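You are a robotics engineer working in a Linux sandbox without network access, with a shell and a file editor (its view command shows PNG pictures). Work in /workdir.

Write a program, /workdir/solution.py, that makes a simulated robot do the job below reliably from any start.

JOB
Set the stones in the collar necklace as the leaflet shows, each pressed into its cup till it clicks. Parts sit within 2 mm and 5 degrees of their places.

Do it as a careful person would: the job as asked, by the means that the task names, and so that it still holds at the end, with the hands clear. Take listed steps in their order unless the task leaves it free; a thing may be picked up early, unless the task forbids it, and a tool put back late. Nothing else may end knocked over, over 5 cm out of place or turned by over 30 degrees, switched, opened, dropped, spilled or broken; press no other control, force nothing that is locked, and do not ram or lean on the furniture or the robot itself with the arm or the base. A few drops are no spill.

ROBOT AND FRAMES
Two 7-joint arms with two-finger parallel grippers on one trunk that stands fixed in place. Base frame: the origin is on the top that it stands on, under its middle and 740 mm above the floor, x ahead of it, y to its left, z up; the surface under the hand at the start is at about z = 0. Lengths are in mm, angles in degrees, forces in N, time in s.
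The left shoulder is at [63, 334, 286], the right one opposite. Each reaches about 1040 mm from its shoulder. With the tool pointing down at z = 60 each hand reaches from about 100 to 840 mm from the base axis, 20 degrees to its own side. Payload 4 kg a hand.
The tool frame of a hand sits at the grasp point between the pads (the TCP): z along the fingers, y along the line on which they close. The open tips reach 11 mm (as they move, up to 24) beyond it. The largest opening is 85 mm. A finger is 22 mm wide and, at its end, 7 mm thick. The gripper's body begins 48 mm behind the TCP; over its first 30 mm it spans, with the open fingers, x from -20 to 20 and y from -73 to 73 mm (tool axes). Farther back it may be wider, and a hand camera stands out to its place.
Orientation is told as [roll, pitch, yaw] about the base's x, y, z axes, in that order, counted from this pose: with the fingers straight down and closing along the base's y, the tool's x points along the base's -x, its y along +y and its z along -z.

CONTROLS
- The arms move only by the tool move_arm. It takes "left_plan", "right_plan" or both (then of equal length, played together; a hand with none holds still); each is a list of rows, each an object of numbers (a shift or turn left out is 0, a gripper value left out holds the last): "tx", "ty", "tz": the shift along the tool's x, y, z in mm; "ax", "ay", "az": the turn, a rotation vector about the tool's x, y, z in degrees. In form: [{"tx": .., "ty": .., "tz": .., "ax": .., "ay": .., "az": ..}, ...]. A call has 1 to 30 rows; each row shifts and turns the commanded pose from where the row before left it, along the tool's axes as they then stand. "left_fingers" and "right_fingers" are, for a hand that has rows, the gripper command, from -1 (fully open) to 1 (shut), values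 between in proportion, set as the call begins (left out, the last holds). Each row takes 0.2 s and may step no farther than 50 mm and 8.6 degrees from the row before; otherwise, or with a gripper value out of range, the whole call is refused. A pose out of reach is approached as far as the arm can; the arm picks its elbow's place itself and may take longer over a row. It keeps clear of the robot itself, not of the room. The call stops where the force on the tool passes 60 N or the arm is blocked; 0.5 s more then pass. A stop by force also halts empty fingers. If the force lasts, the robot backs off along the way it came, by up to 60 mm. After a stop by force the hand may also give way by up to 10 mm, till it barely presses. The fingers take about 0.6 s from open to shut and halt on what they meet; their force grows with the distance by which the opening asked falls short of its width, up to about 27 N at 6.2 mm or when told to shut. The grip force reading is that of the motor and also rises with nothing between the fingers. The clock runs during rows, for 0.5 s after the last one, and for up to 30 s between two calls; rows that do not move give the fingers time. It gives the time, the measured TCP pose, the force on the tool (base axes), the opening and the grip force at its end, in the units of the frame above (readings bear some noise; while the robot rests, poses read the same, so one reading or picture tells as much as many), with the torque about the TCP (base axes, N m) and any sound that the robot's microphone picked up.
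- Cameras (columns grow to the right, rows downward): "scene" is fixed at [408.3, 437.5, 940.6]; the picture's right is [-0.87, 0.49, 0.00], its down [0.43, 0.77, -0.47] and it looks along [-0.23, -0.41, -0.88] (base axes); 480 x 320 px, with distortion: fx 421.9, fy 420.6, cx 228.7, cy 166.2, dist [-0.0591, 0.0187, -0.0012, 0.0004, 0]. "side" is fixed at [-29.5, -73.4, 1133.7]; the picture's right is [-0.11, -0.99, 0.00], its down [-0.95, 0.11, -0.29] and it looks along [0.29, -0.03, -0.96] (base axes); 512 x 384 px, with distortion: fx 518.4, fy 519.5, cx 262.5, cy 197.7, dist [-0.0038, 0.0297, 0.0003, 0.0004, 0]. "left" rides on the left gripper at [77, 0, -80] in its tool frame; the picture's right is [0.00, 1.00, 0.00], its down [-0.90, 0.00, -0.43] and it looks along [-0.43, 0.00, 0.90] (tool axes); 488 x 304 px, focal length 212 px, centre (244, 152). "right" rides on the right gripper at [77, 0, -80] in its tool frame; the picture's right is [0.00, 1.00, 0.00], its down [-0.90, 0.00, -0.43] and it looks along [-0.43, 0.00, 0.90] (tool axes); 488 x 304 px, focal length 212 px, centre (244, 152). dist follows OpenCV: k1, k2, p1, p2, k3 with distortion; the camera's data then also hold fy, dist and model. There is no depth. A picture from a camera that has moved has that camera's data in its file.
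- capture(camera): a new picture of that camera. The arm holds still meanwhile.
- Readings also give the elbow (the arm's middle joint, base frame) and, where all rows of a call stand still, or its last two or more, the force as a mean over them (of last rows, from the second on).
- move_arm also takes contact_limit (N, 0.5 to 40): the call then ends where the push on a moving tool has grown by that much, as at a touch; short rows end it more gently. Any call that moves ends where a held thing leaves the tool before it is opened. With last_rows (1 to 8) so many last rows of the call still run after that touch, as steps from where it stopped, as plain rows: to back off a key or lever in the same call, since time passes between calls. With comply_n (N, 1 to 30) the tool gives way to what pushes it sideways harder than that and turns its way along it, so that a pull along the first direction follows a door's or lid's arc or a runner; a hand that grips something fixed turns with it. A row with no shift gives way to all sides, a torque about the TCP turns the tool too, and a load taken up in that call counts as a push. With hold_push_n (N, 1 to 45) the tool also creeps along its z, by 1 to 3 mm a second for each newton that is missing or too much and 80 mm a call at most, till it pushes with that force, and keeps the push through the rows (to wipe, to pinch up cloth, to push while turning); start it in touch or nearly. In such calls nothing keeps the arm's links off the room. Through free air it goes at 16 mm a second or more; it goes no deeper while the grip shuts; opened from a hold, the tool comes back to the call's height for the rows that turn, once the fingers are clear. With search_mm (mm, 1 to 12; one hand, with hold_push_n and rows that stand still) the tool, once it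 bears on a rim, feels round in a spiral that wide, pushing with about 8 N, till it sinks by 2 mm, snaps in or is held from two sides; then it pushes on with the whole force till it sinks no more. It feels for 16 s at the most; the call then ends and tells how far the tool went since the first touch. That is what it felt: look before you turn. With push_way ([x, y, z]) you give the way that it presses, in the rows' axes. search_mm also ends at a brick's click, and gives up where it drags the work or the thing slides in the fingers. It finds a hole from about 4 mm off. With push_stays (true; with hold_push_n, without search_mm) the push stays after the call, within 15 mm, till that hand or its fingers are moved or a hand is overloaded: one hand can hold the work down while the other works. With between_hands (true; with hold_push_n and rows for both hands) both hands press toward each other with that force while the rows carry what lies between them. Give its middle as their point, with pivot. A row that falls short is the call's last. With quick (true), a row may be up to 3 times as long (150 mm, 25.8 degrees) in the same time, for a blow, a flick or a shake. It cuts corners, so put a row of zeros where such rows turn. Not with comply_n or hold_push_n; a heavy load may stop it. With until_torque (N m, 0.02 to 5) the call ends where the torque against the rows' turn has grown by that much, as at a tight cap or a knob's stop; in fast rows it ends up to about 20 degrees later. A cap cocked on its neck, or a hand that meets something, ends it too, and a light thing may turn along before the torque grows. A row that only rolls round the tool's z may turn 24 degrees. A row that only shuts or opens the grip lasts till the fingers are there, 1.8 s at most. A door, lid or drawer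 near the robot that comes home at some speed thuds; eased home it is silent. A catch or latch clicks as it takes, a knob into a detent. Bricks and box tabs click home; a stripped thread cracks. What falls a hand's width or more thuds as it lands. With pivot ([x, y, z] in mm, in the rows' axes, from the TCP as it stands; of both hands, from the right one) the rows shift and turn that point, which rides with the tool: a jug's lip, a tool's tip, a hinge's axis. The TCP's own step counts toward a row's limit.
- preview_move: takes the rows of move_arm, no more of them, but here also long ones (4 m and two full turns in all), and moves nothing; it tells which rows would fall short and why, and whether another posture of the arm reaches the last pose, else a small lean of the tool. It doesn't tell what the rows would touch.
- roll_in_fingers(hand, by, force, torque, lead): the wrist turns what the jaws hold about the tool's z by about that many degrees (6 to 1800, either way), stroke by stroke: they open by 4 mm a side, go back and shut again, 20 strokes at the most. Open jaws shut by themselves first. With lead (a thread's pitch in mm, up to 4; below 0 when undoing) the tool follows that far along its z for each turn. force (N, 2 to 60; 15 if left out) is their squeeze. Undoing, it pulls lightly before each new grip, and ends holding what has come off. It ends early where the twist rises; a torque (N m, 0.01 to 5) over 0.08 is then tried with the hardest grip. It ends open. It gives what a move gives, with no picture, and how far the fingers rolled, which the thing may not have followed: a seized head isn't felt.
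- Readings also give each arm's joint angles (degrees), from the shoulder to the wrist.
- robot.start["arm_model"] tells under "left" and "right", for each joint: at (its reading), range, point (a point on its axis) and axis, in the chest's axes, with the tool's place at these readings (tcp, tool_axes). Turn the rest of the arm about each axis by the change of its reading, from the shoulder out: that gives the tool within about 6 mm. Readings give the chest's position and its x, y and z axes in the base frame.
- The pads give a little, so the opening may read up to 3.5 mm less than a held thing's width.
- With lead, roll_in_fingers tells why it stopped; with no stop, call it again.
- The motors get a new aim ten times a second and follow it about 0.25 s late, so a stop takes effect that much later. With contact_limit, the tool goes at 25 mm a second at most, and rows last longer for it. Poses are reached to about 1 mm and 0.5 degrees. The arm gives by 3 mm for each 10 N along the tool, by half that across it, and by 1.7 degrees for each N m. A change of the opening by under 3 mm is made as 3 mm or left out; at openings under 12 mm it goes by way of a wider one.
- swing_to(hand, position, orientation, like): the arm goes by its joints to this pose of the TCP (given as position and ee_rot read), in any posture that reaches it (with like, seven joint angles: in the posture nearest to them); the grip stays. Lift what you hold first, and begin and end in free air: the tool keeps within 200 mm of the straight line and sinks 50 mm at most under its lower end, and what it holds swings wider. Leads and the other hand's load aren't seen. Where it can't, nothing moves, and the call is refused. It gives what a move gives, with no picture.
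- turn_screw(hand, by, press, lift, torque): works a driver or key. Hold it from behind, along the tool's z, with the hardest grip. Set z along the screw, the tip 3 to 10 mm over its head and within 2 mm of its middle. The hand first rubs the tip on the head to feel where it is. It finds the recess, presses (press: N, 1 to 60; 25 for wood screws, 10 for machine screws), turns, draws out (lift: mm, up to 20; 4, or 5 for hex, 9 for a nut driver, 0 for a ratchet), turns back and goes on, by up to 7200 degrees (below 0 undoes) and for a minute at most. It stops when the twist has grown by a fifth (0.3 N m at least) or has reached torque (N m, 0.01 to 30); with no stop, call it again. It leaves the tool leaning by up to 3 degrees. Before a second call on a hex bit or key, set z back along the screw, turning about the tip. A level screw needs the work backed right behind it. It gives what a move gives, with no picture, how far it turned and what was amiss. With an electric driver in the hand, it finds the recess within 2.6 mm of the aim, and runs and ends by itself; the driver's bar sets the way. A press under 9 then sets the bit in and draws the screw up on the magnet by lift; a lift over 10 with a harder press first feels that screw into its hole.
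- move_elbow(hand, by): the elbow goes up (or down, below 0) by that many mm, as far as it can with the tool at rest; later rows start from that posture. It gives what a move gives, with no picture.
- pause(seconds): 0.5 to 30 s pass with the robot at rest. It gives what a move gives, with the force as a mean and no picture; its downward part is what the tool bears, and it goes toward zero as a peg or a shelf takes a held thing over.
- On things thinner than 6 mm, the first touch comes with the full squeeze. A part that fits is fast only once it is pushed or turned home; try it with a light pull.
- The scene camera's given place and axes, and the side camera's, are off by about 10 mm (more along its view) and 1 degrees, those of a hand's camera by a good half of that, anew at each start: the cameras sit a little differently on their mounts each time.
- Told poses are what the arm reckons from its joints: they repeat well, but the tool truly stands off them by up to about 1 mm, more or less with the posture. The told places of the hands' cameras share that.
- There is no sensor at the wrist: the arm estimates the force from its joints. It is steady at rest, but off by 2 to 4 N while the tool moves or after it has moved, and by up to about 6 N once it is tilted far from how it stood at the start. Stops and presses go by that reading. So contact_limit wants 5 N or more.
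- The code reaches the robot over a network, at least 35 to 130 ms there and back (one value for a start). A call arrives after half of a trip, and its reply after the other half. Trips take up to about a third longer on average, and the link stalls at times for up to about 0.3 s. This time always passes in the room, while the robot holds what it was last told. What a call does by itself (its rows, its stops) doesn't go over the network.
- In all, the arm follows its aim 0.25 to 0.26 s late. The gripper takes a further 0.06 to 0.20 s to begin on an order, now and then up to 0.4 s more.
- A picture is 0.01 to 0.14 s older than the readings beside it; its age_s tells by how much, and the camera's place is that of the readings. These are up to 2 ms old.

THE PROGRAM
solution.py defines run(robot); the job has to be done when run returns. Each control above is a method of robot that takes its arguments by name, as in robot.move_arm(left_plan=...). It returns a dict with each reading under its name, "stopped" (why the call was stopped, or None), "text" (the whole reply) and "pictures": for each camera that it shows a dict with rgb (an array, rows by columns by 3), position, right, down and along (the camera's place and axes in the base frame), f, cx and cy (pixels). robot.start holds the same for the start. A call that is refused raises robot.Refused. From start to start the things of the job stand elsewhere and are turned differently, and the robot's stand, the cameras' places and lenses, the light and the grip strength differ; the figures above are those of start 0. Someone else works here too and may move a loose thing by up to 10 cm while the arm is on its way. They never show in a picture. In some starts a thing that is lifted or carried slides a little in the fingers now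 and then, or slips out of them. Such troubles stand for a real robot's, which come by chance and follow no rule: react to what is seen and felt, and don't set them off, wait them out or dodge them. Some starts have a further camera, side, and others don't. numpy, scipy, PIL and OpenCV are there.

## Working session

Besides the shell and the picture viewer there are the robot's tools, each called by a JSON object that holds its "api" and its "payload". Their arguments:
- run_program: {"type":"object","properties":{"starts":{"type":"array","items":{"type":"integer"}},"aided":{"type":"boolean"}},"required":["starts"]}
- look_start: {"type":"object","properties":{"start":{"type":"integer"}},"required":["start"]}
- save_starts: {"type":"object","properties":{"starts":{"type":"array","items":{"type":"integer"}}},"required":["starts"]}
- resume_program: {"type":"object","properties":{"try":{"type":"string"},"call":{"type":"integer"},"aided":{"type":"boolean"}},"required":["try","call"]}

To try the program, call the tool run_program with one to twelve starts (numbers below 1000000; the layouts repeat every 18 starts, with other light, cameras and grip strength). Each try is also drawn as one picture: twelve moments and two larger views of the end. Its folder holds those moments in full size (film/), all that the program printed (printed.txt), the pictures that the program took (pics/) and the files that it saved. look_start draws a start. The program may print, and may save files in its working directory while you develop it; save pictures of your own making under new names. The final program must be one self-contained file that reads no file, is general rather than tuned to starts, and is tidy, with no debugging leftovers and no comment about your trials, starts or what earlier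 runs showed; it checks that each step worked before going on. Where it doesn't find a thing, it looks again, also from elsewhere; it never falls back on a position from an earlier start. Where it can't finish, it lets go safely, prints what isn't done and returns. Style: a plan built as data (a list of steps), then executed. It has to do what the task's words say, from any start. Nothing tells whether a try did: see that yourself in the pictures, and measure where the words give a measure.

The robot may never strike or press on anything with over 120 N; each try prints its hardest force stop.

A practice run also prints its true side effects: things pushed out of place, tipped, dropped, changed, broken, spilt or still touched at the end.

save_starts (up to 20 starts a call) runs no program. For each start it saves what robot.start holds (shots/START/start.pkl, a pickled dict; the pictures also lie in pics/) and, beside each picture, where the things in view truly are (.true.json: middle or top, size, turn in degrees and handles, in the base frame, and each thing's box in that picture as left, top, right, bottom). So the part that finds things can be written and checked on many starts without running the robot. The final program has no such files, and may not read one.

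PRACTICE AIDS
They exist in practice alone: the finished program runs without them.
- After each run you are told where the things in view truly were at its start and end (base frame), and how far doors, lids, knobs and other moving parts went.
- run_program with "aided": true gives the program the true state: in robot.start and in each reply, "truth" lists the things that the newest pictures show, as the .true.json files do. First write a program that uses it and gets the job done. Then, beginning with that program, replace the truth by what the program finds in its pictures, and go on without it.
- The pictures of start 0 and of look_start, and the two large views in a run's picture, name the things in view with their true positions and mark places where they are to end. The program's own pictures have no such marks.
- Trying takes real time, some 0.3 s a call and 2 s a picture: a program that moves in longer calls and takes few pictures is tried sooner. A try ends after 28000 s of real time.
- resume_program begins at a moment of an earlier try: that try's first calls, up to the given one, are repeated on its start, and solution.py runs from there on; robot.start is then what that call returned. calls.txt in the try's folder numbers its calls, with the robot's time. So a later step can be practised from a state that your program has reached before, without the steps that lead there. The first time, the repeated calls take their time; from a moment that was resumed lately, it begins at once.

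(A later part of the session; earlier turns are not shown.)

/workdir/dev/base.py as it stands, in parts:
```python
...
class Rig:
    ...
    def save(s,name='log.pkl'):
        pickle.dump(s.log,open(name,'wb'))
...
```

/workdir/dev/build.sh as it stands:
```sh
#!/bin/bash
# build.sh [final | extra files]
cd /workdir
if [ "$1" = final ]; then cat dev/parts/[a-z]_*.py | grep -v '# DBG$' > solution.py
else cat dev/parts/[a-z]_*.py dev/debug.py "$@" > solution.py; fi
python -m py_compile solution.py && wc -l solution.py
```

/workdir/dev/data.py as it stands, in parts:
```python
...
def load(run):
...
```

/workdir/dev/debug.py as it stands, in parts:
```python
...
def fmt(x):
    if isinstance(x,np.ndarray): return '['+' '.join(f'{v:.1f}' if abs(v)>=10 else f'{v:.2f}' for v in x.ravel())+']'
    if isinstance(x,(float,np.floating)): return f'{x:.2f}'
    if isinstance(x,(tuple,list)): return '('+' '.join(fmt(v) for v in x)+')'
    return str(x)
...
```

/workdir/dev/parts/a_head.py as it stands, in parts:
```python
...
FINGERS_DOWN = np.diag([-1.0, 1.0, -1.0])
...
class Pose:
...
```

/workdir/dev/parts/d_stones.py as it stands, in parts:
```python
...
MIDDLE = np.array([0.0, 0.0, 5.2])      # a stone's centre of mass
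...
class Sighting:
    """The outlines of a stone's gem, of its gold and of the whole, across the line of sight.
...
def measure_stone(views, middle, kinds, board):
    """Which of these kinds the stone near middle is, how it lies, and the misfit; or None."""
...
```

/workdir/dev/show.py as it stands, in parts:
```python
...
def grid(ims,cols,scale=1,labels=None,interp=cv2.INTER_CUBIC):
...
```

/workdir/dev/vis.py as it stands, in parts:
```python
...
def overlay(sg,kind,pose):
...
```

```bash
cd /workdir; dev/build.sh; cat dev/data.py dev/vis.py dev/show.py dev/truths.py
```

```text
1516 solution.py
import pickle,glob,sys,numpy as np,cv2
sys.path.insert(0,'/workdir/dev')
from show import *
for f in sorted(glob.glob('/workdir/dev/parts/[a-z]_*.py')): exec(compile(open(f).read(),f,'exec'))
exec(open('/workdir/dev/debug.py').read())
class FakeHand:
    def __init__(s,mount,bias): s.mount,s.bias=mount,bias
def load(run):
    d=pickle.load(open(f'/workdir/runs/{run}/log.pkl','rb')); out=[]
    for e in d['log']:
        if e['side'] not in d['hands']: continue
        m,b,bp,bR,*w=d['hands'][e['side']]
        if e['pic']['rgb'].ndim<3: e['pic']['rgb']=cv2.imdecode(e['pic']['rgb'],1)
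        h=FakeHand(m,b); h.white=w[0] if w else None; h.told=Pose(*e['told']); h.opening=e['opening']
        v=View(h,e['pic']); v.tag=e['tag']; v.truth=e['truth']; v.board=Pose(bp,bR); v.run=run; v.side=e['side']; out.append(v)
    for side in ([] if w else d['hands']):
        vs=[v for v in out if v.side==side]; w=mat_colour([v for v in vs if v.tag=='cal'],vs[0].board)
        for v in vs: v.hand.white=w
    return out
RUNS=['009_start1','010_start20','010_start22','010_start6','010_start31','010_start15']
from data import *
def overlay(sg,kind,pose):
    col,gem,gold=sg.debug; im=np.clip(col*1.2,0,255).astype('u1').transpose(1,0,2).copy()
    for m,c in ((gem,(255,0,0)),(gold,(0,0,255))):
        cs,_=cv2.findContours(np.ascontiguousarray(m.T).astype('u1'),cv2.RETR_EXTERNAL,cv2.CHAIN_APPROX_NONE); cv2.drawContours(im,cs,-1,c,1)
    if pose is not None:
        sh=SHAPES[kind]; n=len(OUTLINES[kind]); L=sg.eye.local(pose(sh.corners)); q=((L[:,:2]/L[:,2:]*sg.distance+sg.HALF)/sg.CELL).astype('f4')
        for part in (q[:3*n],q[3*n:]): cv2.polylines(im,[np.round(cv2.convexHull(part)*16).astype('i4')],True,(0,255,0),1,cv2.LINE_AA,4)
    return im[24:-24,24:-24]
import sys,cv2,numpy as np
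def grid(ims,cols,scale=1,labels=None,interp=cv2.INTER_CUBIC):
    ims=[cv2.resize(i,None,fx=scale,fy=scale,interpolation=interp) for i in ims]
    H=max(i.shape[0] for i in ims);W=max(i.shape[1] for i in ims)
    rows=(len(ims)+cols-1)//cols
    m=np.zeros((rows*H,cols*W,3),np.uint8)
    for k,i in enumerate(ims):
        i=i.copy()
        if labels: cv2.putText(i,str(labels[k]),(3,14),0,0.45,(255,255,0),1)
        m[k//cols*H:k//cols*H+i.shape[0],k%cols*W:k%cols*W+i.shape[1]]=i
    return m
def save(name,m): cv2.imwrite(name,np.ascontiguousarray(m[...,::-1]))
import json,glob,sys
for s in map(int,sys.argv[1:]):
    T={}
    for f in glob.glob(f'shots/{s}/pics/*.true.json'):
        for t in json.load(open(f))['things']:
            T[(t['name'],tuple(t['centre']))]=t
    print('---',s,len(T))
    print('; '.join(f"{t['name'].split()[0][:4]} {int(t['centre'][0])},{int(t['centre'][1])},{int(t['centre'][2])} y{t.get('yaw')}"+(f" TILT{t.get('tilt')} {t['size']} {t['foot_top_z']}" if t.get('tilt',0) else '') for k,t in sorted(T.items())))
    ex=set(k for t in T.values() for k in t)-{'name','centre','size','yaw','tilt','foot_top_z','box'}
    if ex: print(ex)
```

{"api": "run_program", "payload": {"starts": [3], "aided": true}}

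```text
start 3: the program ran to its end; ended at 478 s after 320 calls; force stops 0; side effects: none; picture: runs/012_start3/film.png
truly, at the start (base frame, mm): pearl stone middle [234.0, 262.0, 6.0], turned 155.0 degrees; round stone middle [246.0, -301.0, 16.0], turned 7.0 degrees; pearl stone middle [171.0, 210.0, 6.0], turned 91.0 degrees; round stone middle [168.0, -256.0, 6.0], turned 117.0 degrees; pearl stone middle [175.0, -5.0, 6.0], turned -173.0 degrees; round stone middle [233.0, -429.0, 16.0], turned -31.0 degrees; pearl stone middle [259.0, 219.0, 16.0], turned 171.0 degrees; oval stone middle [244.0, 146.0, 16.0], turned -107.0 degrees; square stone middle [136.0, 75.0, 6.0], turned -105.0 degrees; oval stone middle [287.0, -377.0, 16.0], turned -124.0 degrees; oval stone middle [287.0, -429.0, 16.0], turned -131.0 degrees; square stone middle [162.0, 147.0, 6.0], turned 137.0 degrees; oval stone middle [233.0, -377.0, 16.0], turned -145.0 degrees; hexagon stone middle [250.0, 73.0, 16.0], turned -60.0 degrees; teardrop stone middle [288.0, -273.0, 16.0], turned -88.0 degrees; necklace leaflet middle [610.0, -122.0, 133.0], turned -91.0 degrees
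truly, at the end (base frame, mm): pearl stone middle [316.0, 167.0, 16.0], turned 168.0 degrees; round stone middle [246.0, -301.0, 16.0], turned 7.0 degrees; pearl stone middle [331.0, -91.0, 32.0], turned 62.0 degrees; round stone middle [168.0, -256.0, 6.0], turned 117.0 degrees; pearl stone middle [277.0, -139.0, 28.0], turned -179.0 degrees; round stone middle [233.0, -429.0, 16.0], turned -31.0 degrees; pearl stone middle [331.0, -150.0, 30.0], turned 124.0 degrees; oval stone middle [244.0, 146.0, 16.0], turned -107.0 degrees; square stone middle [136.0, 75.0, 6.0], turned -105.0 degrees; oval stone middle [287.0, -377.0, 16.0], turned -124.0 degrees; oval stone middle [287.0, -429.0, 16.0], turned -131.0 degrees; square stone middle [162.0, 147.0, 6.0], turned 137.0 degrees; oval stone middle [233.0, -377.0, 16.0], turned -145.0 degrees; hexagon stone middle [250.0, 73.0, 16.0], turned -60.0 degrees; teardrop stone middle [288.0, -273.0, 16.0], turned -88.0 degrees; collar necklace middle [342.0, -120.0, 25.0], turned -89.0 degrees
4.00 56.50 -35.40 79.90 35.70 55.00 91.20)
#274   put [-0.35 0.25 -0.85] [-0.10 -1.80 1.70] (43.90 56.60 -35.60 79.90 35.90 55.20 92.10)
#279   fit pearl 1 (pearl [316.5 168.8 15.2] 0.00 -16.56 0.02) T:pear [316.0, 168.0, 16.0] y167.0 t0
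#279   plan set () 0
#279   plan shift ((r 0.60 0 296) (r 0.70 0 266) (r 0.90 0 236) (r 1.00 0 206) (r 1.10 0 176) (r 1.20 0 146)) 20
#282   fit pearl 2 (pearl [315.9 167.6 15.2] 0.00 -15.98 0.31) T:pear [316.0, 168.0, 16.0] y167.0 t0
#282   plan set () 0
#282   plan shift ((r 0.10 0 296) (r 0.70 0 266) (r 0.80 0 236) (r 0.90 0 206) (r 1.00 0 176) (r 1.20 0 146)) 20
#285   took [-0.15 0.14 -0.35] gap 13.50 13.52 held [0.00 0.00 25.3] pitch 0.00 0.00 (44.50 56.40 -35.10 79.90 35.70 55.20 90.70)
#288   put [-0.25 0.45 -0.55] [-1.20 0.60 0.20] (44.30 56.50 -35.30 79.80 35.90 55.30 91.70)
#293   fit pearl 1 (pearl [316.6 169.0 15.2] 0.00 13.30 0.04) T:pear [316.0, 168.0, 16.0] y167.0 t0
#293   plan set () 0
#293   plan shift ((r 0.60 0 296) (r 0.70 0 266) (r 0.90 0 236) (r 1.00 0 206) (r 1.10 0 176) (r 1.20 0 146)) 20
#296   fit pearl 2 (pearl [316.9 168.1 15.2] 0.00 73.69 0.19) T:pear [316.0, 168.0, 16.0] y167.0 t0
#296   plan set () 0
#296   plan shift ((r 0.10 0 296) (r 0.70 0 266) (r 0.80 0 236) (r 0.90 0 206) (r 1.00 0 176) (r 1.20 0 146)) 20
#299   took [-0.10 0.01 0.05] gap 13.50 13.52 held [-0.00 -0.00 25.3] pitch 0.00 0.00 (44.20 56.40 -35.20 79.70 35.40 55.30 91.30)
#302   put [-0.45 0.35 -0.05] [-1.70 0.50 0.20] (44.10 56.50 -35.40 79.80 35.70 55.30 92.10)
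#307   fit pearl 1 (pearl [316.4 169.1 15.2] 0.00 -16.51 0.03) T:pear [316.0, 168.0, 16.0] y168.0 t0
#307   plan set () 0
#307   plan shift ((r 0.60 0 296) (r 0.70 0 266) (r 0.90 0 236) (r 1.00 0 206) (r 1.10 0 176) (r 1.20 0 146)) 20
#310   fit pearl 2 (pearl [316.7 168.2 15.2] 0.00 74.17 0.20) T:pear [316.0, 168.0, 16.0] y168.0 t0
#310   plan set () 0
#310   plan shift ((r 0.10 0 296) (r 0.70 0 266) (r 0.80 0 236) (r 0.90 0 206) (r 1.00 0 176) (r 1.20 0 146)) 20
#313   took [-0.10 -0.06 -0.55] gap 13.50 13.52 held [-0.00 -0.00 25.3] pitch 0.00 0.00 (44.20 56.50 -35.20 79.60 35.40 55.30 91.50)
#316   put [-0.05 -0.05 -0.75] [-1.90 0.90 1.30] (44.00 56.50 -35.40 79.80 35.60 55.20 92.30)
Stopped: a pearl stone couldn't be set.
#318 real time 1069.36 cpu 132.63
Not done: step 2 pearl, step 2 pearl, step 2 pearl, step 3 round, step 3 round, step 3 round, step 4 oval, step 4 oval, step 4 oval, step 4 oval, step 5 square, step 5 square, step 6 teardrop, step 6 hexagon
```

```bash
cd /workdir; head -150 runs/012_start3/printed.txt | cut -c1-260
```

```text
#15 calibrated left [2.56 -0.56 -10.3 -0.05 0.55 -0.22] [0.00 0.00 -0.93] [400.5 -116.4 0.00] -179.21 0.43
#18   searched [320.0 -10.0 10.0] 170 8
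#21   searched [386.7 -116.7 10.0] 143 8
#24   searched [80.0 3.33 10.0] 121 8
#27   searched [262.9 241.4 10.0] 90 11
#30   searched [424.0 -218.0 10.0] 83 11
#33   searched [120.0 190.0 10.0] 81 11
#36   searched [88.9 -236.7 10.0] 62 11
#39   searched [373.3 -334.4 10.0] 35 15
#39 CUP pearl [69.3 29.2 27.0]
#42   fit pearl 1 (pearl [174.3 -4.35 5.20] 0.00 -32.52 0.05) T:pear [175.0, -5.0, 6.0] y-173.0 t0
#42   plan set ((l 2.90 0 234) (l 2.90 0 114) (l 3.00 0 264) (l 3.10 0 204) (l 3.20 0 294) (l 3.60 -10 204)) 20
#45   fit pearl 2 (pearl [172.4 -4.77 5.20] 0.00 -153.02 0.43) T:pear [175.0, -5.0, 6.0] y-173.0 t0
#45   plan set ((l 2.10 0 233) (l 2.70 0 263) (l 2.80 0 293) (l 2.80 0 204) (l 2.90 -10 234) (l 3.00 0 113)) 20
#48   took [-0.04 0.17 -0.55] gap 14.10 13.52 held [-0.00 0.00 26.6] pitch 0.00 0.00 (73.90 35.30 3.60 124.40 -5.70 20.40 -47.60)
#51   hover cup [-0.20 -0.54 0.00] held ([0.49 1.39 -0.00] [0.00 0.00 0.00] 0.37) true ([2.64 0.42 19.2] 1) [0.09 0.00 20.0]
#54   hover cup [-0.21 0.07 0.00] held ([-0.83 1.14 -0.01] [-0.00 -0.00 -0.00] 0.41) true ([2.00 0.47 19.3] 1) [0.09 0.00 20.0]
#57   hover cup [-0.14 0.14 0.00] held None true ([2.00 0.47 19.3] 1) [0.09 0.00 20.0]
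step 2, pearl: the cup or the held stone can't be made out; trying again
#64   fit pearl 1 (pearl [257.1 219.0 15.2] 0.00 0.95 0.02) T:pear [259.0, 219.0, 16.0] y171.0 t0
#64   plan set ((r 3.70 0 276) (r 3.70 0 96) (r 3.70 0 126) (r 3.70 0 156) (r 3.70 0 216) (r 3.70 0 246)) 20
#64 switch to right
#79 calibrated right [-1.61 3.82 3.81 -0.05 -0.30 -0.23] [0.00 0.00 0.17] [402.7 -118.4 0.00] 179.15 0.40
#82   fit pearl 2 (pearl [260.5 218.5 17.7] 31.13 157.51 0.48) T:pear [259.0, 219.0, 16.0] y171.0 t0
#82   plan turn ((r 0.90 -10 263) (r 1.00 -5 263) (r 1.20 0 263) (r 1.70 -15 263) (r 1.90 -20 263) (r 2.10 11 83)) 17
#85   took [-0.02 0.04 -0.59] gap 13.50 13.98 held [-1.32 -0.00 24.2] pitch -10.00 6.13 (63.90 57.20 -23.40 71.60 33.90 61.10 57.20)
#88   put [0.08 0.36 1.43] [0.00 -1.10 -0.10] (42.20 55.10 -31.70 80.50 25.40 51.40 71.90)
#93   fit pearl 1 (pearl [313.6 170.7 15.2] 0.00 -16.32 0.04) T:pear [313.0, 170.0, 16.0] y167.0 t0
#93   plan set ((r 2.80 0 266) (r 2.80 0 296) (r 2.90 0 236) (r 3.00 0 206) (r 3.10 0 176) (r 3.30 0 146)) 20
#96   fit pearl 2 (pearl [314.2 169.8 15.2] 0.00 -16.60 0.23) T:pear [313.0, 170.0, 16.0] y167.0 t0
#96   plan set ((r 2.20 0 265) (r 2.80 0 295) (r 2.80 0 235) (r 2.90 0 205) (r 3.00 0 175) (r 3.10 -10 266)) 20
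#99   took [-0.56 0.21 0.05] gap 13.50 13.52 held [-0.00 -0.00 26.6] pitch 0.00 0.00 (48.00 54.30 -28.10 80.10 28.50 52.70 65.20)
#102   hover cup [1.70 0.62 0.00] held None true ([0.32 -0.05 20.6] 0) [-0.59 -0.00 20.6]
#105   hover cup [2.15 0.44 0.00] held ([2.44 1.21 0.00] [-0.00 -0.00 0.00] 0.06) true ([-0.15 0.13 20.5] 0) [-0.59 -0.00 20.6]
#107   seat True [-0.49 0.64 -0.30] [-1.00 1.50 0.60] ()
#112   top [-0.30 -0.15 -0.10] [0.50 0.20 0.70] 0.00
#113   press [-0.30 0.65 -1.70] [-3.70 -0.60 23.8] (snap)
#114 CUP pearl [69.3 -29.2 27.0]
#117   fit pearl 1 (pearl [171.8 211.1 5.20] 0.00 17.87 0.06) T:pear [171.0, 210.0, 6.0] y91.0 t0
#117   plan set ((r 2.80 0 285) (r 2.90 0 255) (r 3.20 0 135) (r 3.30 0 105) (r 3.30 0 315) (r 3.40 0 75)) 13
#120   fit pearl 2 (pearl [171.4 210.3 5.20] 0.00 0.82 0.21) T:pear [171.0, 210.0, 6.0] y91.0 t0
#120   plan set ((r 2.20 0 297) (r 2.70 0 267) (r 3.30 10 297) (r 3.30 0 117) (r 3.40 -10 298) (r 3.40 0 147)) 13
#123   took [-0.20 -0.31 -2.05] gap 13.50 13.52 held [0.00 0.00 26.6] pitch 0.00 0.00 (57.60 57.80 -39.00 82.30 40.80 54.50 88.30)
#126   hover cup [2.03 0.05 0.00] held ([0.86 1.28 -0.00] [0.00 -0.00 -0.00] 0.36) true ([1.20 0.48 18.7] 0) [-0.28 0.00 18.5]
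#129   hover cup [2.26 0.16 0.00] held ([0.77 0.38 0.00] [-0.00 0.00 0.00] 0.26) true ([0.57 0.52 17.9] 0) [-0.28 0.00 18.5]
#131   seat True [-0.04 -0.19 1.20] [-0.90 0.50 -1.00] (snap)
step 2, pearl: stopped in row 3 (right hand): it sank and bears again, or is held from two sides; the commanded pose is now the measured one; trying again
#139   fit pearl 1 (pearl [234.4 263.5 5.20] 0.00 164.67 0.06) T:pear [234.0, 262.0, 6.0] y155.0 t0
#139   plan set () 0
#139   plan shift ((r 0.90 0 286) (r 1.00 0 256) (r 1.10 0 226) (r 1.30 0 196) (r 1.40 0 166) (r 1.40 0 316)) 20
#142   fit pearl 2 (pearl [236.0 263.1 5.20] 0.00 135.12 0.37) T:pear [234.0, 262.0, 6.0] y155.0 t0
#142   plan set () 0
#142   plan shift ((r 0.30 0 287) (r 0.90 0 257) (r 1.00 0 227) (r 1.20 0 197) (r 1.30 0 167) (r 1.40 0 137)) 20
#145   took [0.14 -0.43 -0.35] gap 14.10 13.52 held [0.00 -0.00 25.3] pitch 0.00 0.00 (57.80 63.50 -36.20 64.80 36.70 62.40 85.20)
#148   put [0.05 0.05 -0.45] [-1.80 0.10 -0.30] (43.40 57.00 -36.90 79.80 37.20 55.80 91.20)
#153   fit pearl 1 (pearl [314.7 168.7 15.2] 0.00 12.58 0.06) T:pear [314.0, 168.0, 16.0] y155.0 t0
#153   plan set () 0
#153   plan shift ((r 0.60 0 295) (r 0.80 0 265) (r 0.90 0 235) (r 1.00 0 205) (r 1.10 0 175) (r 1.20 0 145)) 20
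#156   fit pearl 2 (pearl [314.8 167.7 15.2] 0.00 -16.68 0.23) T:pear [314.0, 168.0, 16.0] y155.0 t0
#156   plan set () 0
#156   plan shift ((r 0.10 0 295) (r 0.70 0 265) (r 0.80 0 235) (r 0.90 0 205) (r 1.00 0 175) (r 1.20 0 145)) 20
#159   took [0.52 -0.23 -0.25] gap 14.10 13.52 held [0.00 0.00 25.3] pitch 0.00 0.00 (43.80 56.60 -36.30 80.10 36.70 55.40 89.70)
#162   put [0.35 0.25 -0.45] [-1.90 0.20 3.90] (43.60 56.80 -36.60 79.80 37.00 55.70 91.20)
#167   fit pearl 1 (pearl [316.6 168.7 15.2] 0.00 162.72 0.06) T:pear [316.0, 168.0, 16.0] y157.0 t0
#167   plan set () 0
#167   plan shift ((r 0.60 0 295) (r 0.70 0 265) (r 0.90 0 235) (r 1.00 0 205) (r 1.10 0 175) (r 1.20 0 145)) 20
#170   fit pearl 2 (pearl [316.9 168.2 15.2] 0.00 73.46 0.14) T:pear [316.0, 168.0, 16.0] y157.0 t0
#170   plan set () 0
#170   plan shift ((r 0.10 0 296) (r 0.70 0 266) (r 0.80 0 236) (r 0.90 0 206) (r 1.00 0 176) (r 1.20 0 146)) 20
#173   took [0.60 -0.36 0.05] gap 13.50 13.52 held [-0.00 -0.00 25.3] pitch 0.00 0.00 (43.90 56.80 -36.10 79.60 36.50 55.80 90.20)
#176   put [0.65 -0.05 -0.25] [-1.10 -0.20 0.40] (43.70 56.90 -36.40 79.60 36.80 56.00 91.40)
#181   fit pearl 1 (pearl [317.1 168.9 15.2] 0.00 -17.27 0.04) T:pear [316.0, 167.0, 16.0] y158.0 t0
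#181   plan set () 0
#181   plan shift ((r 0.60 0 295) (r 0.70 0 265) (r 0.90 0 235) (r 1.00 0 205) (r 1.10 0 175) (r 1.20 0 145)) 20
#184   fit pearl 2 (pearl [316.7 168.1 15.2] 0.00 74.15 0.18) T:pear [316.0, 167.0, 16.0] y158.0 t0
#184   plan set () 0
#184   plan shift ((r 0.10 0 296) (r 0.70 0 266) (r 0.80 0 236) (r 0.90 0 206) (r 1.00 0 176) (r 1.20 0 146)) 20
#187   took [0.35 -0.08 0.05] gap 13.50 13.52 held [-0.00 0.00 25.3] pitch 0.00 0.00 (43.80 56.70 -36.10 79.70 36.40 55.60 90.80)
#190   put [0.35 -0.45 -0.35] [0.10 0.40 1.40] (43.70 56.80 -36.30 79.80 36.60 55.60 91.50)
#195   fit pearl 1 (pearl [316.3 168.6 15.2] 0.00 102.68 0.03) T:pear [316.0, 167.0, 16.0] y160.0 t0
#195   plan set () 0
#195   plan shift ((r 0.60 0 295) (r 0.70 0 265) (r 0.90 0 235) (r 1.00 0 205) (r 1.10 0 175) (r 1.20 0 145)) 20
#198   fit pearl 2 (pearl [316.3 167.5 15.2] 0.00 73.66 0.24) T:pear [316.0, 167.0, 16.0] y160.0 t0
#198   plan set () 0
#198   plan shift ((r 0.10 0 296) (r 0.70 0 266) (r 0.80 0 236) (r 0.90 0 206) (r 1.00 0 176) (r 1.20 0 146)) 20
#201   took [-0.03 -0.32 -0.85] gap 13.50 13.52 held [-0.00 -0.00 25.3] pitch 0.00 0.00 (43.90 56.60 -35.80 80.10 36.30 55.20 90.30)
#204   put [-0.05 0.15 -0.95] [0.40 -0.10 1.60] (43.80 56.70 -36.10 79.90 36.60 55.40 91.50)
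#209   fit pearl 1 (pearl [316.7 168.7 15.2] 0.00 -16.81 0.06) T:pear [316.0, 168.0, 16.0] y162.0 t0
#209   plan set () 0
#209   plan shift ((r 0.60 0 295) (r 0.70 0 265) (r 0.90 0 235) (r 1.00 0 205) (r 1.10 0 175) (r 1.20 0 145)) 20
#212   fit pearl 2 (pearl [316.7 167.9 15.2] 0.00 -16.07 0.19) T:pear [316.0, 168.0, 16.0] y162.0 t0
#212   plan set () 0
#212   plan shift ((r 0.10 0 296) (r 0.70 0 266) (r 0.80 0 236) (r 0.90 0 206) (r 1.00 0 176) (r 1.20 0 146)) 20
#215   took [-0.25 -0.43 -0.05] gap 13.50 13.52 held [0.00 0.00 25.3] pitch 0.00 0.00 (44.20 56.50 -35.60 79.90 36.20 55.40 90.50)
#218   put [-0.15 0.45 0.05] [-0.80 0.00 0.10] (44.10 56.60 -35.90 79.80 36.50 55.60 91.40)
#223   fit pearl 1 (pearl [316.2 169.0 15.2] 0.00 -16.69 0.06) T:pear [316.0, 168.0, 16.0] y163.0 t0
#223   plan set () 0
#223   plan shift ((r 0.60 0 295) (r 0.70 0 265) (r 0.90 0 235) (r 1.00 0 205) (r 1.10 0 175) (r 1.20 0 145)) 20
#226   fit pearl 2 (pearl [316.7 168.1 15.2] 0.00 -15.78 0.21) T:pear [316.0, 168.0, 16.0] y163.0 t0
#226   plan set () 0
#226   plan shift ((r 0.10 0 296) (r 0.70 0 266) (r 0.80 0 236) (r 0.90 0 206) (r 1.00 0 176) (r 1.20 0 146)) 20
#229   took [0.10 0.15 -0.55] gap 13.50 13.52 held [0.00 0.00 25.3] pitch 0.00 0.00 (44.10 56.70 -35.70 79.60 36.00 55.50 91.10)
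#232   put [0.05 0.55 -0.45] [0.40 0.10 3.70] (44.00 56.70 -35.80 79.80 36.30 55.40 91.70)
#237   fit pearl 1 (pearl [316.1 168.8 15.2] 0.00 102.58 0.06) T:pear [315.0, 168.0, 16.0] y165.0 t0
#237   plan set () 0
#237   plan shift ((r 0.60 0 295) (r 0.80 0 265) (r 0.90 0 235) (r 1.00 0 205) (r 1.10 0 175) (r 1.20 0 145)) 20
#240   fit pearl 2 (pearl [316.1 168.4 15.2] 0.00 -17.12 0.08) T:pear [315.0, 168.0, 16.0] y165.0 t0
#240   plan set () 0
#240   plan shift ((r 0.10 0 295) (r 0.70 0 265) (r 0.80 0 235) (r 0.90 0 205) (r 1.00 0 175) (r 1.20 0 145)) 20
#243   took [0.40 -0.22 -0.15] gap 13.50 13.52 held [0.00 -0.00 25.3] pitch 0.00 0.00 (44.30 56.50 -35.30 79.60 35.70 55.40 90.20)
#246   put [-0.05 0.15 -0.55] [-0.90 1.40 0.50] (44.00 56.70 -35.70 79.60 36.10 55.60 91.80)
#251   fit pearl 1 (pearl [316.4 169.0 15.2] 0.00 -16.56 0.05) T:pear [316.0, 168.0, 16.0] y166.0 t0
#251   plan set () 0
#251   plan shift ((r 0.60 0 296) (r 0.70 0 266) (r 0.90 0 236) (r 1.00 0 206) (r 1.10 0 176) (r 1.20 0 146)) 20
#254   fit pearl 2 (pearl [316.5 168.2 15.2] 0.00 -15.59 0.18) T:pear [316.0, 168.0, 16.0] y166.0 t0
#254   plan set () 0
#254   plan shift ((r 0.10 0 297) (r 0.70 0 267) (r 0.80 0 237) (r 0.90 0 207) (r 1.00 0 177) (r 1.20 0 147)) 20
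#257   took [0.24 0.18 -0.05] gap 13.50 13.52 held [0.00 0.00 25.3] pitch 0.00 0.00 (44.10 56.60 -35.50 79.60 35.80 55.40 91.50)
#260   put [0.15 0.45 -0.25] [-0.20 1.50 1.90] (43.90 56.50 -35.70 80.00 35.90 55.10 91.80)
#265   fit pearl 1 (pearl [316.1 169.2 15.2] 0.00 163.59 0.05) T:pear [316.0, 168.0, 16.0] y166.0 t0
#265   plan set () 0
#265   plan shift ((r 0.60 0 296) (r 0.70 0 266) (r 0.90 0 236) (r 1.00 0 206) (r 1.10 0 176) (r 1.20 0 146)) 20
#268   fit pearl 2 (pearl [316.3 168.2 15.2] 0.00 -15.91 0.24) T:pear [316.0, 168.0, 16.0] y166.0 t0
#268   plan set () 0
#268   plan shift ((r 0.10 0 296) (r 0.70 0 266) (r 0.80 0 236) (r 0.90 0 206) (r 1.00 0 176) (r 1.20 0 146)) 20
#271   took [0.05 -0.09 -0.85] gap 13.50 13.52 held [0.00 0.00 25.3] pitch 0.00 0.00 (44.00 56.50 -35.40 79.90 35.70 55.00 91.20)
#274   put [-0.35 0.25 -0.85] [-0.10 -1.80 1.70] (43.90 56.60 -35.60 79.90 35.90 55.20 92.10)
#279   fit pearl 1 (pearl [316.5 168.8 15.2] 0.00 -16.56 0.02) T:pear [316.0, 168.0, 16.0] y167.0 t0
#279   plan set () 0
#279   plan shift ((r 0.60 0 296) (r 0.70 0 266) (r 0.90 0 236) (r 1.00 0 206) (r 1.10 0 176) (r 1.20 0 146)) 20
#282   fit pearl 2 (pearl [315.9 167.6 15.2] 0.00 -15.98 0.31) T:pear [316.0, 168.0, 16.0] y167.0 t0
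#282   plan set () 0
#282   plan shift ((r 0.10 0 296) (r 0.70 0 266) (r 0.80 0 236) (r 0.90 0 206) (r 1.00 0 176) (r 1.20 0 146)) 20
#285   took [-0.15 0.14 -0.35] gap 13.50 13.52 held [0.00 0.00 25.3] pitch 0.00 0.00 (44.50 56.40 -35.10 79.90 35.70 55.20 90.70)
#288   put [-0.25 0.45 -0.55] [-1.20 0.60 0.20] (44.30 56.50 -35.30 79.80 35.90 55.30 91.70)
#293   fit pearl 1 (pearl [316.6 169.0 15.2] 0.00 13.30 0.04) T:pear [316.0, 168.0, 16.0] y167.0 t0
#293   plan set () 0
#293   plan shift ((r 0.60 0 296) (r 0.70 0 266) (r 0.90 0 236) (r 1.00 0 206) (r 1.10 0 176) (r 1.20 0 146)) 20
#296   fit pearl 2 (pearl [316.9 168.1 15.2] 0.00 73.69 0.19) T:pear [316.0, 168.0, 16.0] y167.0 t0
#296   plan set () 0
#296   plan shift ((r 0.10 0 296) (r 0.70 0 266) (r 0.80 0 236) (r 0.90 0 206) (r 1.00 0 176) (r 1.20 0 146)) 20
#299   took [-0.10 0.01 0.05] gap 13.50 13.52 held [-0.00 -0.00 25.3] pitch 0.00 0.00 (44.20 56.40 -35.20 79.70 35.40 55.30 91.30)
#302   put [-0.45 0.35 -0.05] [-1.70 0.50 0.20] (44.10 56.50 -35.40 79.80 35.70 55.30 92.10)
#307   fit pearl 1 (pearl [316.4 169.1 15.2] 0.00 -16.51 0.03) T:pear [316.0, 168.0, 16.0] y168.0 t0
#307   plan set () 0
#307   plan shift ((r 0.60 0 296) (r 0.70 0 266) (r 0.90 0 236) (r 1.00 0 206) (r 1.10 0 176) (r 1.20 0 146)) 20
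#310   fit pearl 2 (pearl [316.7 168.2 15.2] 0.00 74.17 0.20) T:pear [316.0, 168.0, 16.0] y168.0 t0
#310   plan set () 0
#310   plan shift ((r 0.10 0 296) (r 0.70 0 266) (r 0.80 0 236) (r 0.90 0 206) (r 1.00 0 176) (r 1.20 0 146)) 20
#313   took [-0.10 -0.06 -0.55] gap 13.50 13.52 held [-0.00 -0.00 25.3] pitch 0.00 0.00 (44.20 56.50 -35.20 79.60 35.40 55.30 91.50)
```

View /workdir/runs/012_start3/film.png

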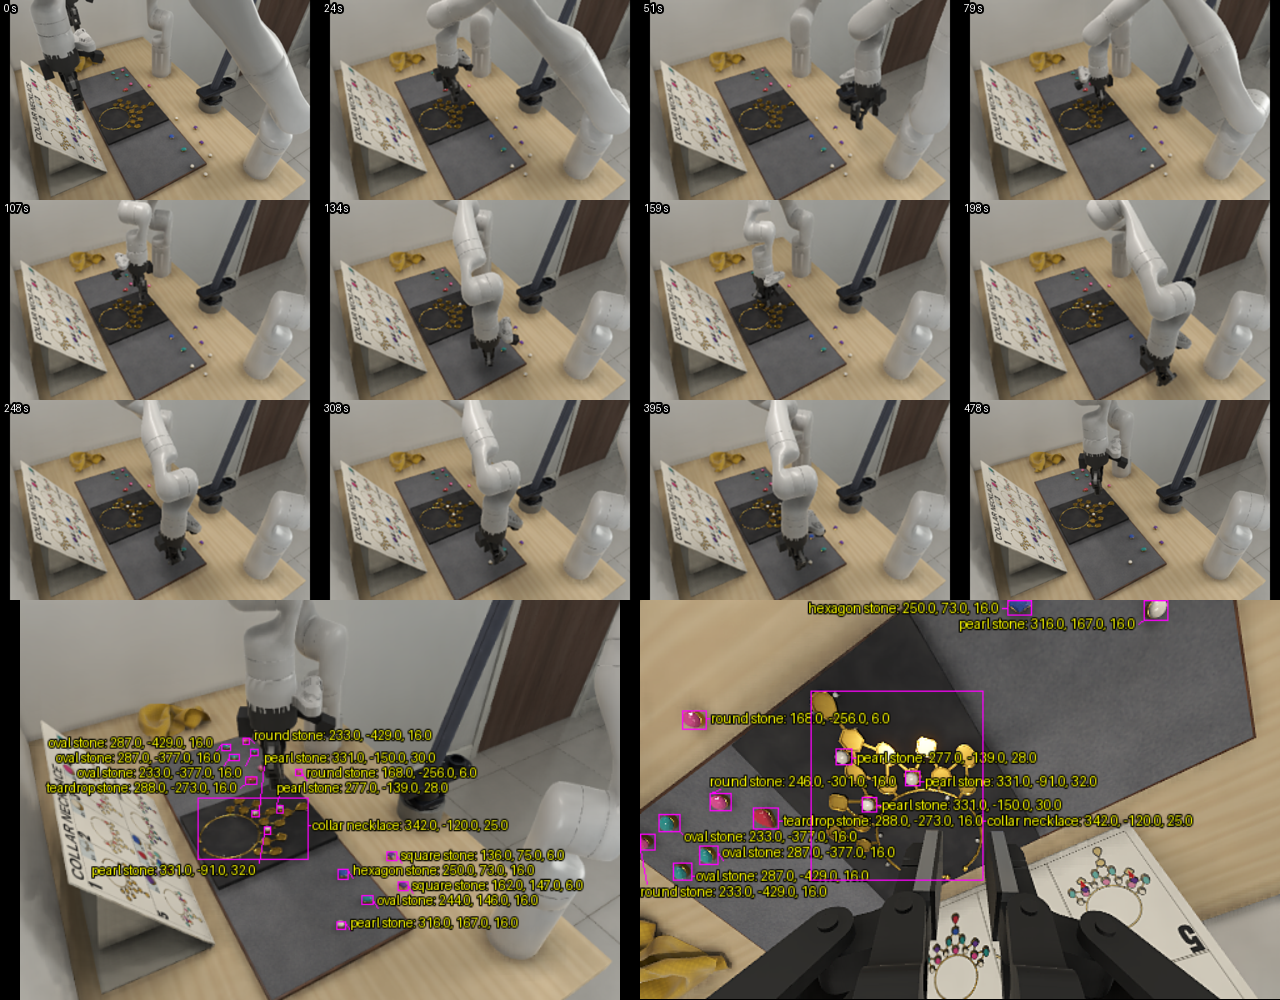

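```bash
cd /workdir; for d in runs/010_* runs/012*; do echo $d $(stat -c %y $d/printed.txt) $(ls -la --time-style=full-iso $d/pics | sed -n 4p | cut -c30-) $(grep 'real time' $d/printed.txt) $(wc -l < $d/calls.txt); done; head -60 runs/012_start3/calls.txt | cut -c1-200; ls runs/012_start3/pics | head -20
```

```text
runs/010_start15 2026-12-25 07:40:34.063471885 +0000 93 1970-01-01 00:00:00.000000000 +0000 000_left.json 142
runs/010_start20 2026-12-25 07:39:58.979450120 +0000 94 1970-01-01 00:00:00.000000000 +0000 000_left.json 138
runs/010_start22 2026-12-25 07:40:26.115451417 +0000 92 1970-01-01 00:00:00.000000000 +0000 000_left.json 134
runs/010_start31 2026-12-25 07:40:00.359450186 +0000 93 1970-01-01 00:00:00.000000000 +0000 000_left.json 139
runs/010_start6 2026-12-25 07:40:09.315450614 +0000 92 1970-01-01 00:00:00.000000000 +0000 000_left.json 135
runs/012_start3 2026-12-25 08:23:46.270398418 +0000 90 1970-01-01 00:00:00.000000000 +0000 000_left.json #318 real time 1069.36 cpu 132.63 320
1 6.7 s move_arm
2 7.7 s move_arm
3 13.1 s move_arm
4 13.1 s capture
5 15.5 s move_arm
6 15.5 s capture
7 18.7 s move_arm
8 18.7 s capture
9 21.4 s move_arm
10 21.4 s capture
11 24.1 s move_arm
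12 24.1 s capture
13 28.4 s move_arm
14 30.4 s move_arm
15 31.2 s move_arm
16 31.7 s preview_move
17 34.3 s move_arm
18 34.4 s capture
19 34.6 s preview_move
20 36.2 s move_arm
21 36.2 s capture
22 36.6 s preview_move
23 40.1 s move_arm
24 40.2 s capture
25 40.4 s preview_move
26 43.0 s move_arm
27 43.0 s capture
28 43.2 s preview_move
29 47.4 s move_arm
30 47.4 s capture
31 47.6 s preview_move
32 51.2 s move_arm
33 51.3 s capture
34 51.5 s preview_move
35 54.5 s move_arm
36 54.6 s capture
37 54.8 s preview_move
38 57.3 s move_arm
39 57.4 s capture
40 57.6 s preview_move
41 61.5 s move_arm
42 61.6 s capture
43 62.2 s preview_move
44 65.7 s move_arm
45 65.8 s capture
46 67.3 s move_arm
47 69.0 s move_arm
48 70.2 s move_arm
49 70.2 s preview_move
50 72.5 s move_arm
51 72.5 s capture
52 72.6 s preview_move
53 73.3 s move_arm
54 73.4 s capture
55 73.5 s preview_move
56 74.3 s move_arm
57 74.3 s capture
58 79.2 s move_arm
59 80.1 s move_arm
60 81.3 s move_arm
000_left.json
000_left.png
000_right.json
000_right.png
000_scene.json
000_scene.png
000_side.json
000_side.png
006_left.json
006_left.png
008_left.json
008_left.png
011_left.json
011_left.png
013_left.json
013_left.png
016_left.json
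016_left.png
023_left.json
023_left.png
```

```bash
cd /workdir/dev; cat > w1.py <<'E'
from vis import *
V=load('012_start3')
tags=[42,45,51,54,57,64,82,102,105,126,129]
ims=[v.rgb[60:304,120:368] for v in V if v.tag in tags]
save('a.png',grid(ims,4,1.5,[v.tag for v in V if v.tag in tags]))
E
python w1.py
```

```text
(no output)
```

View /workdir/dev/a.png

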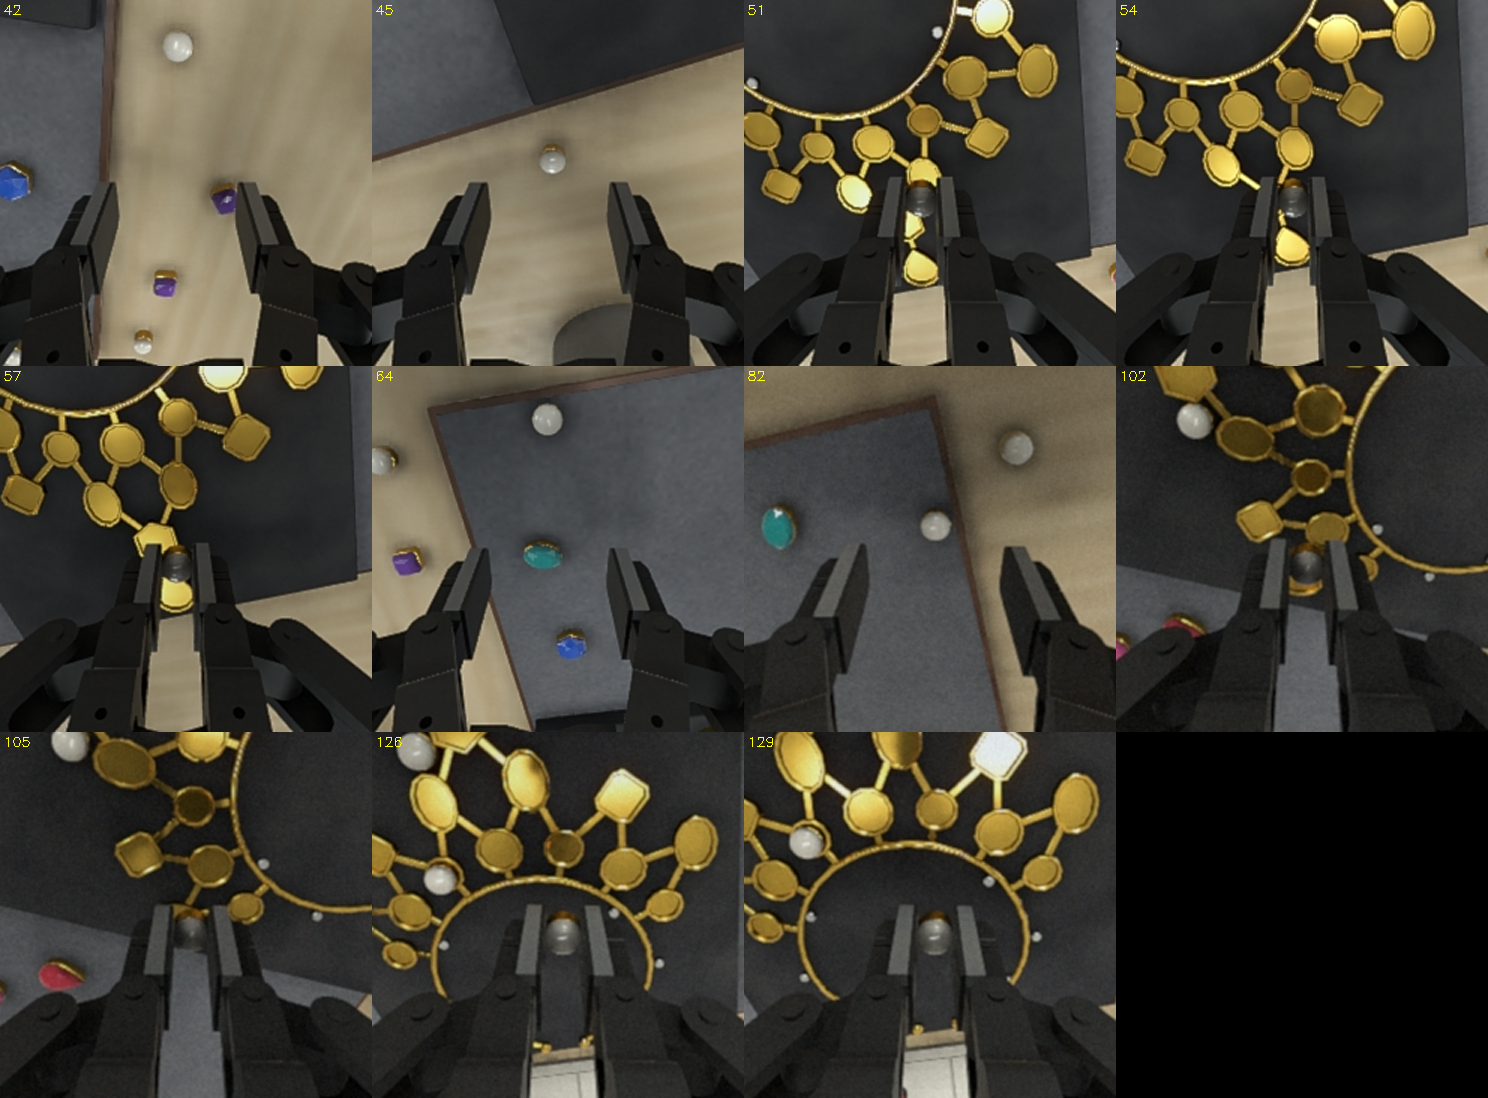

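```bash
cd /workdir/dev; cat > w2.py <<'E'
from vis import *
V={v.tag:v for v in load('012_start3')}
ims=[];labs=[]
for tag,m in [(42,(174,-4.5,5)),(45,(174,-4.5,5)),(64,(258,219,15)),(82,(259,219,15)),(93,(313.6,170,15)),(96,(313.6,170,15)),(117,(171.5,211,5)),(120,(171.5,211,5)),(139,(235,263,5)),(142,(235,263,5)),(153,(314.7,168,15)),(156,(314.7,168,15))]:
    v=V[tag]; m=np.array(m,float); r=measure_stone([v],m,['pearl'],v.board); sg=Sighting(v,m,'pearl')
    t=min((t for t in v.truth if 'pearl' in t['name']),key=lambda t:np.linalg.norm(t['centre']-m))
    d=r[1](MIDDLE)-t['centre']; print(tag,v.side,fmt(d),fmt(d@v.tool.R),r[2],list(sg.outlines),sg.gold_share)
    ims.append(overlay(sg,'pearl',r[1])); labs.append(tag)
for tag in (51,54,57,102,105,126,129):
    v=V[tag]; held=Pose(np.array([0,0,26.0 if tag<120 else 24.5]),FINGERS_DOWN)
    sg=Sighting(v,v.tool(held(MIDDLE)),'pearl',False,12); im=overlay(sg,'pearl',v.tool@held); ims.append(np.clip(im*1.5,0,255).astype('u1')); labs.append(tag)
save('a.png',grid(ims,5,2,labs))
E
python w2.py
```

```text
42 left [-0.69 0.63 -0.80] [-0.73 0.59 0.80] 0.048935139311102785 ['gem'] 0.0
45 left [-2.59 0.25 -0.80] [-2.54 0.54 0.81] 0.04253892736289221 ['gem'] 0.12455696202531645
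64 left [-1.89 0.05 -0.80] [-0.23 -1.88 0.80] 0.02520414453905696 ['gem'] 0.0
82 right [1.10 0.01 -0.80] [-1.06 0.28 0.80] 0.05809398613461358 ['gem'] 0.0
93 right [0.57 0.73 -0.80] [-0.18 0.91 0.80] 0.0433435731983493 ['gem'] 0.0
96 right [1.15 -0.22 -0.80] [-1.10 0.41 0.80] 0.07039148879593934 ['gem'] 0.0
117 right [0.85 1.12 -0.80] [-0.14 1.40 0.80] 0.06616575753566425 ['gem'] 0.0
120 right [0.39 0.30 -0.80] [-0.40 0.28 0.80] 0.0800328494794749 ['gem'] 0.06441717791411043
139 right [0.36 1.52 -0.80] [-0.45 1.50 0.79] 0.05701433344912153 ['gem'] 0.0
142 right [1.95 1.09 -0.80] [-1.95 1.10 0.80] 0.05509124264328297 ['gem'] 0.09687339825730394
153 right [0.67 0.72 -0.80] [-0.58 0.80 0.79] 0.050248331391275394 ['gem'] 0.0
156 right [0.79 -0.27 -0.80] [-0.80 -0.24 0.80] 0.05848817282337461 ['gem'] 0.0
```

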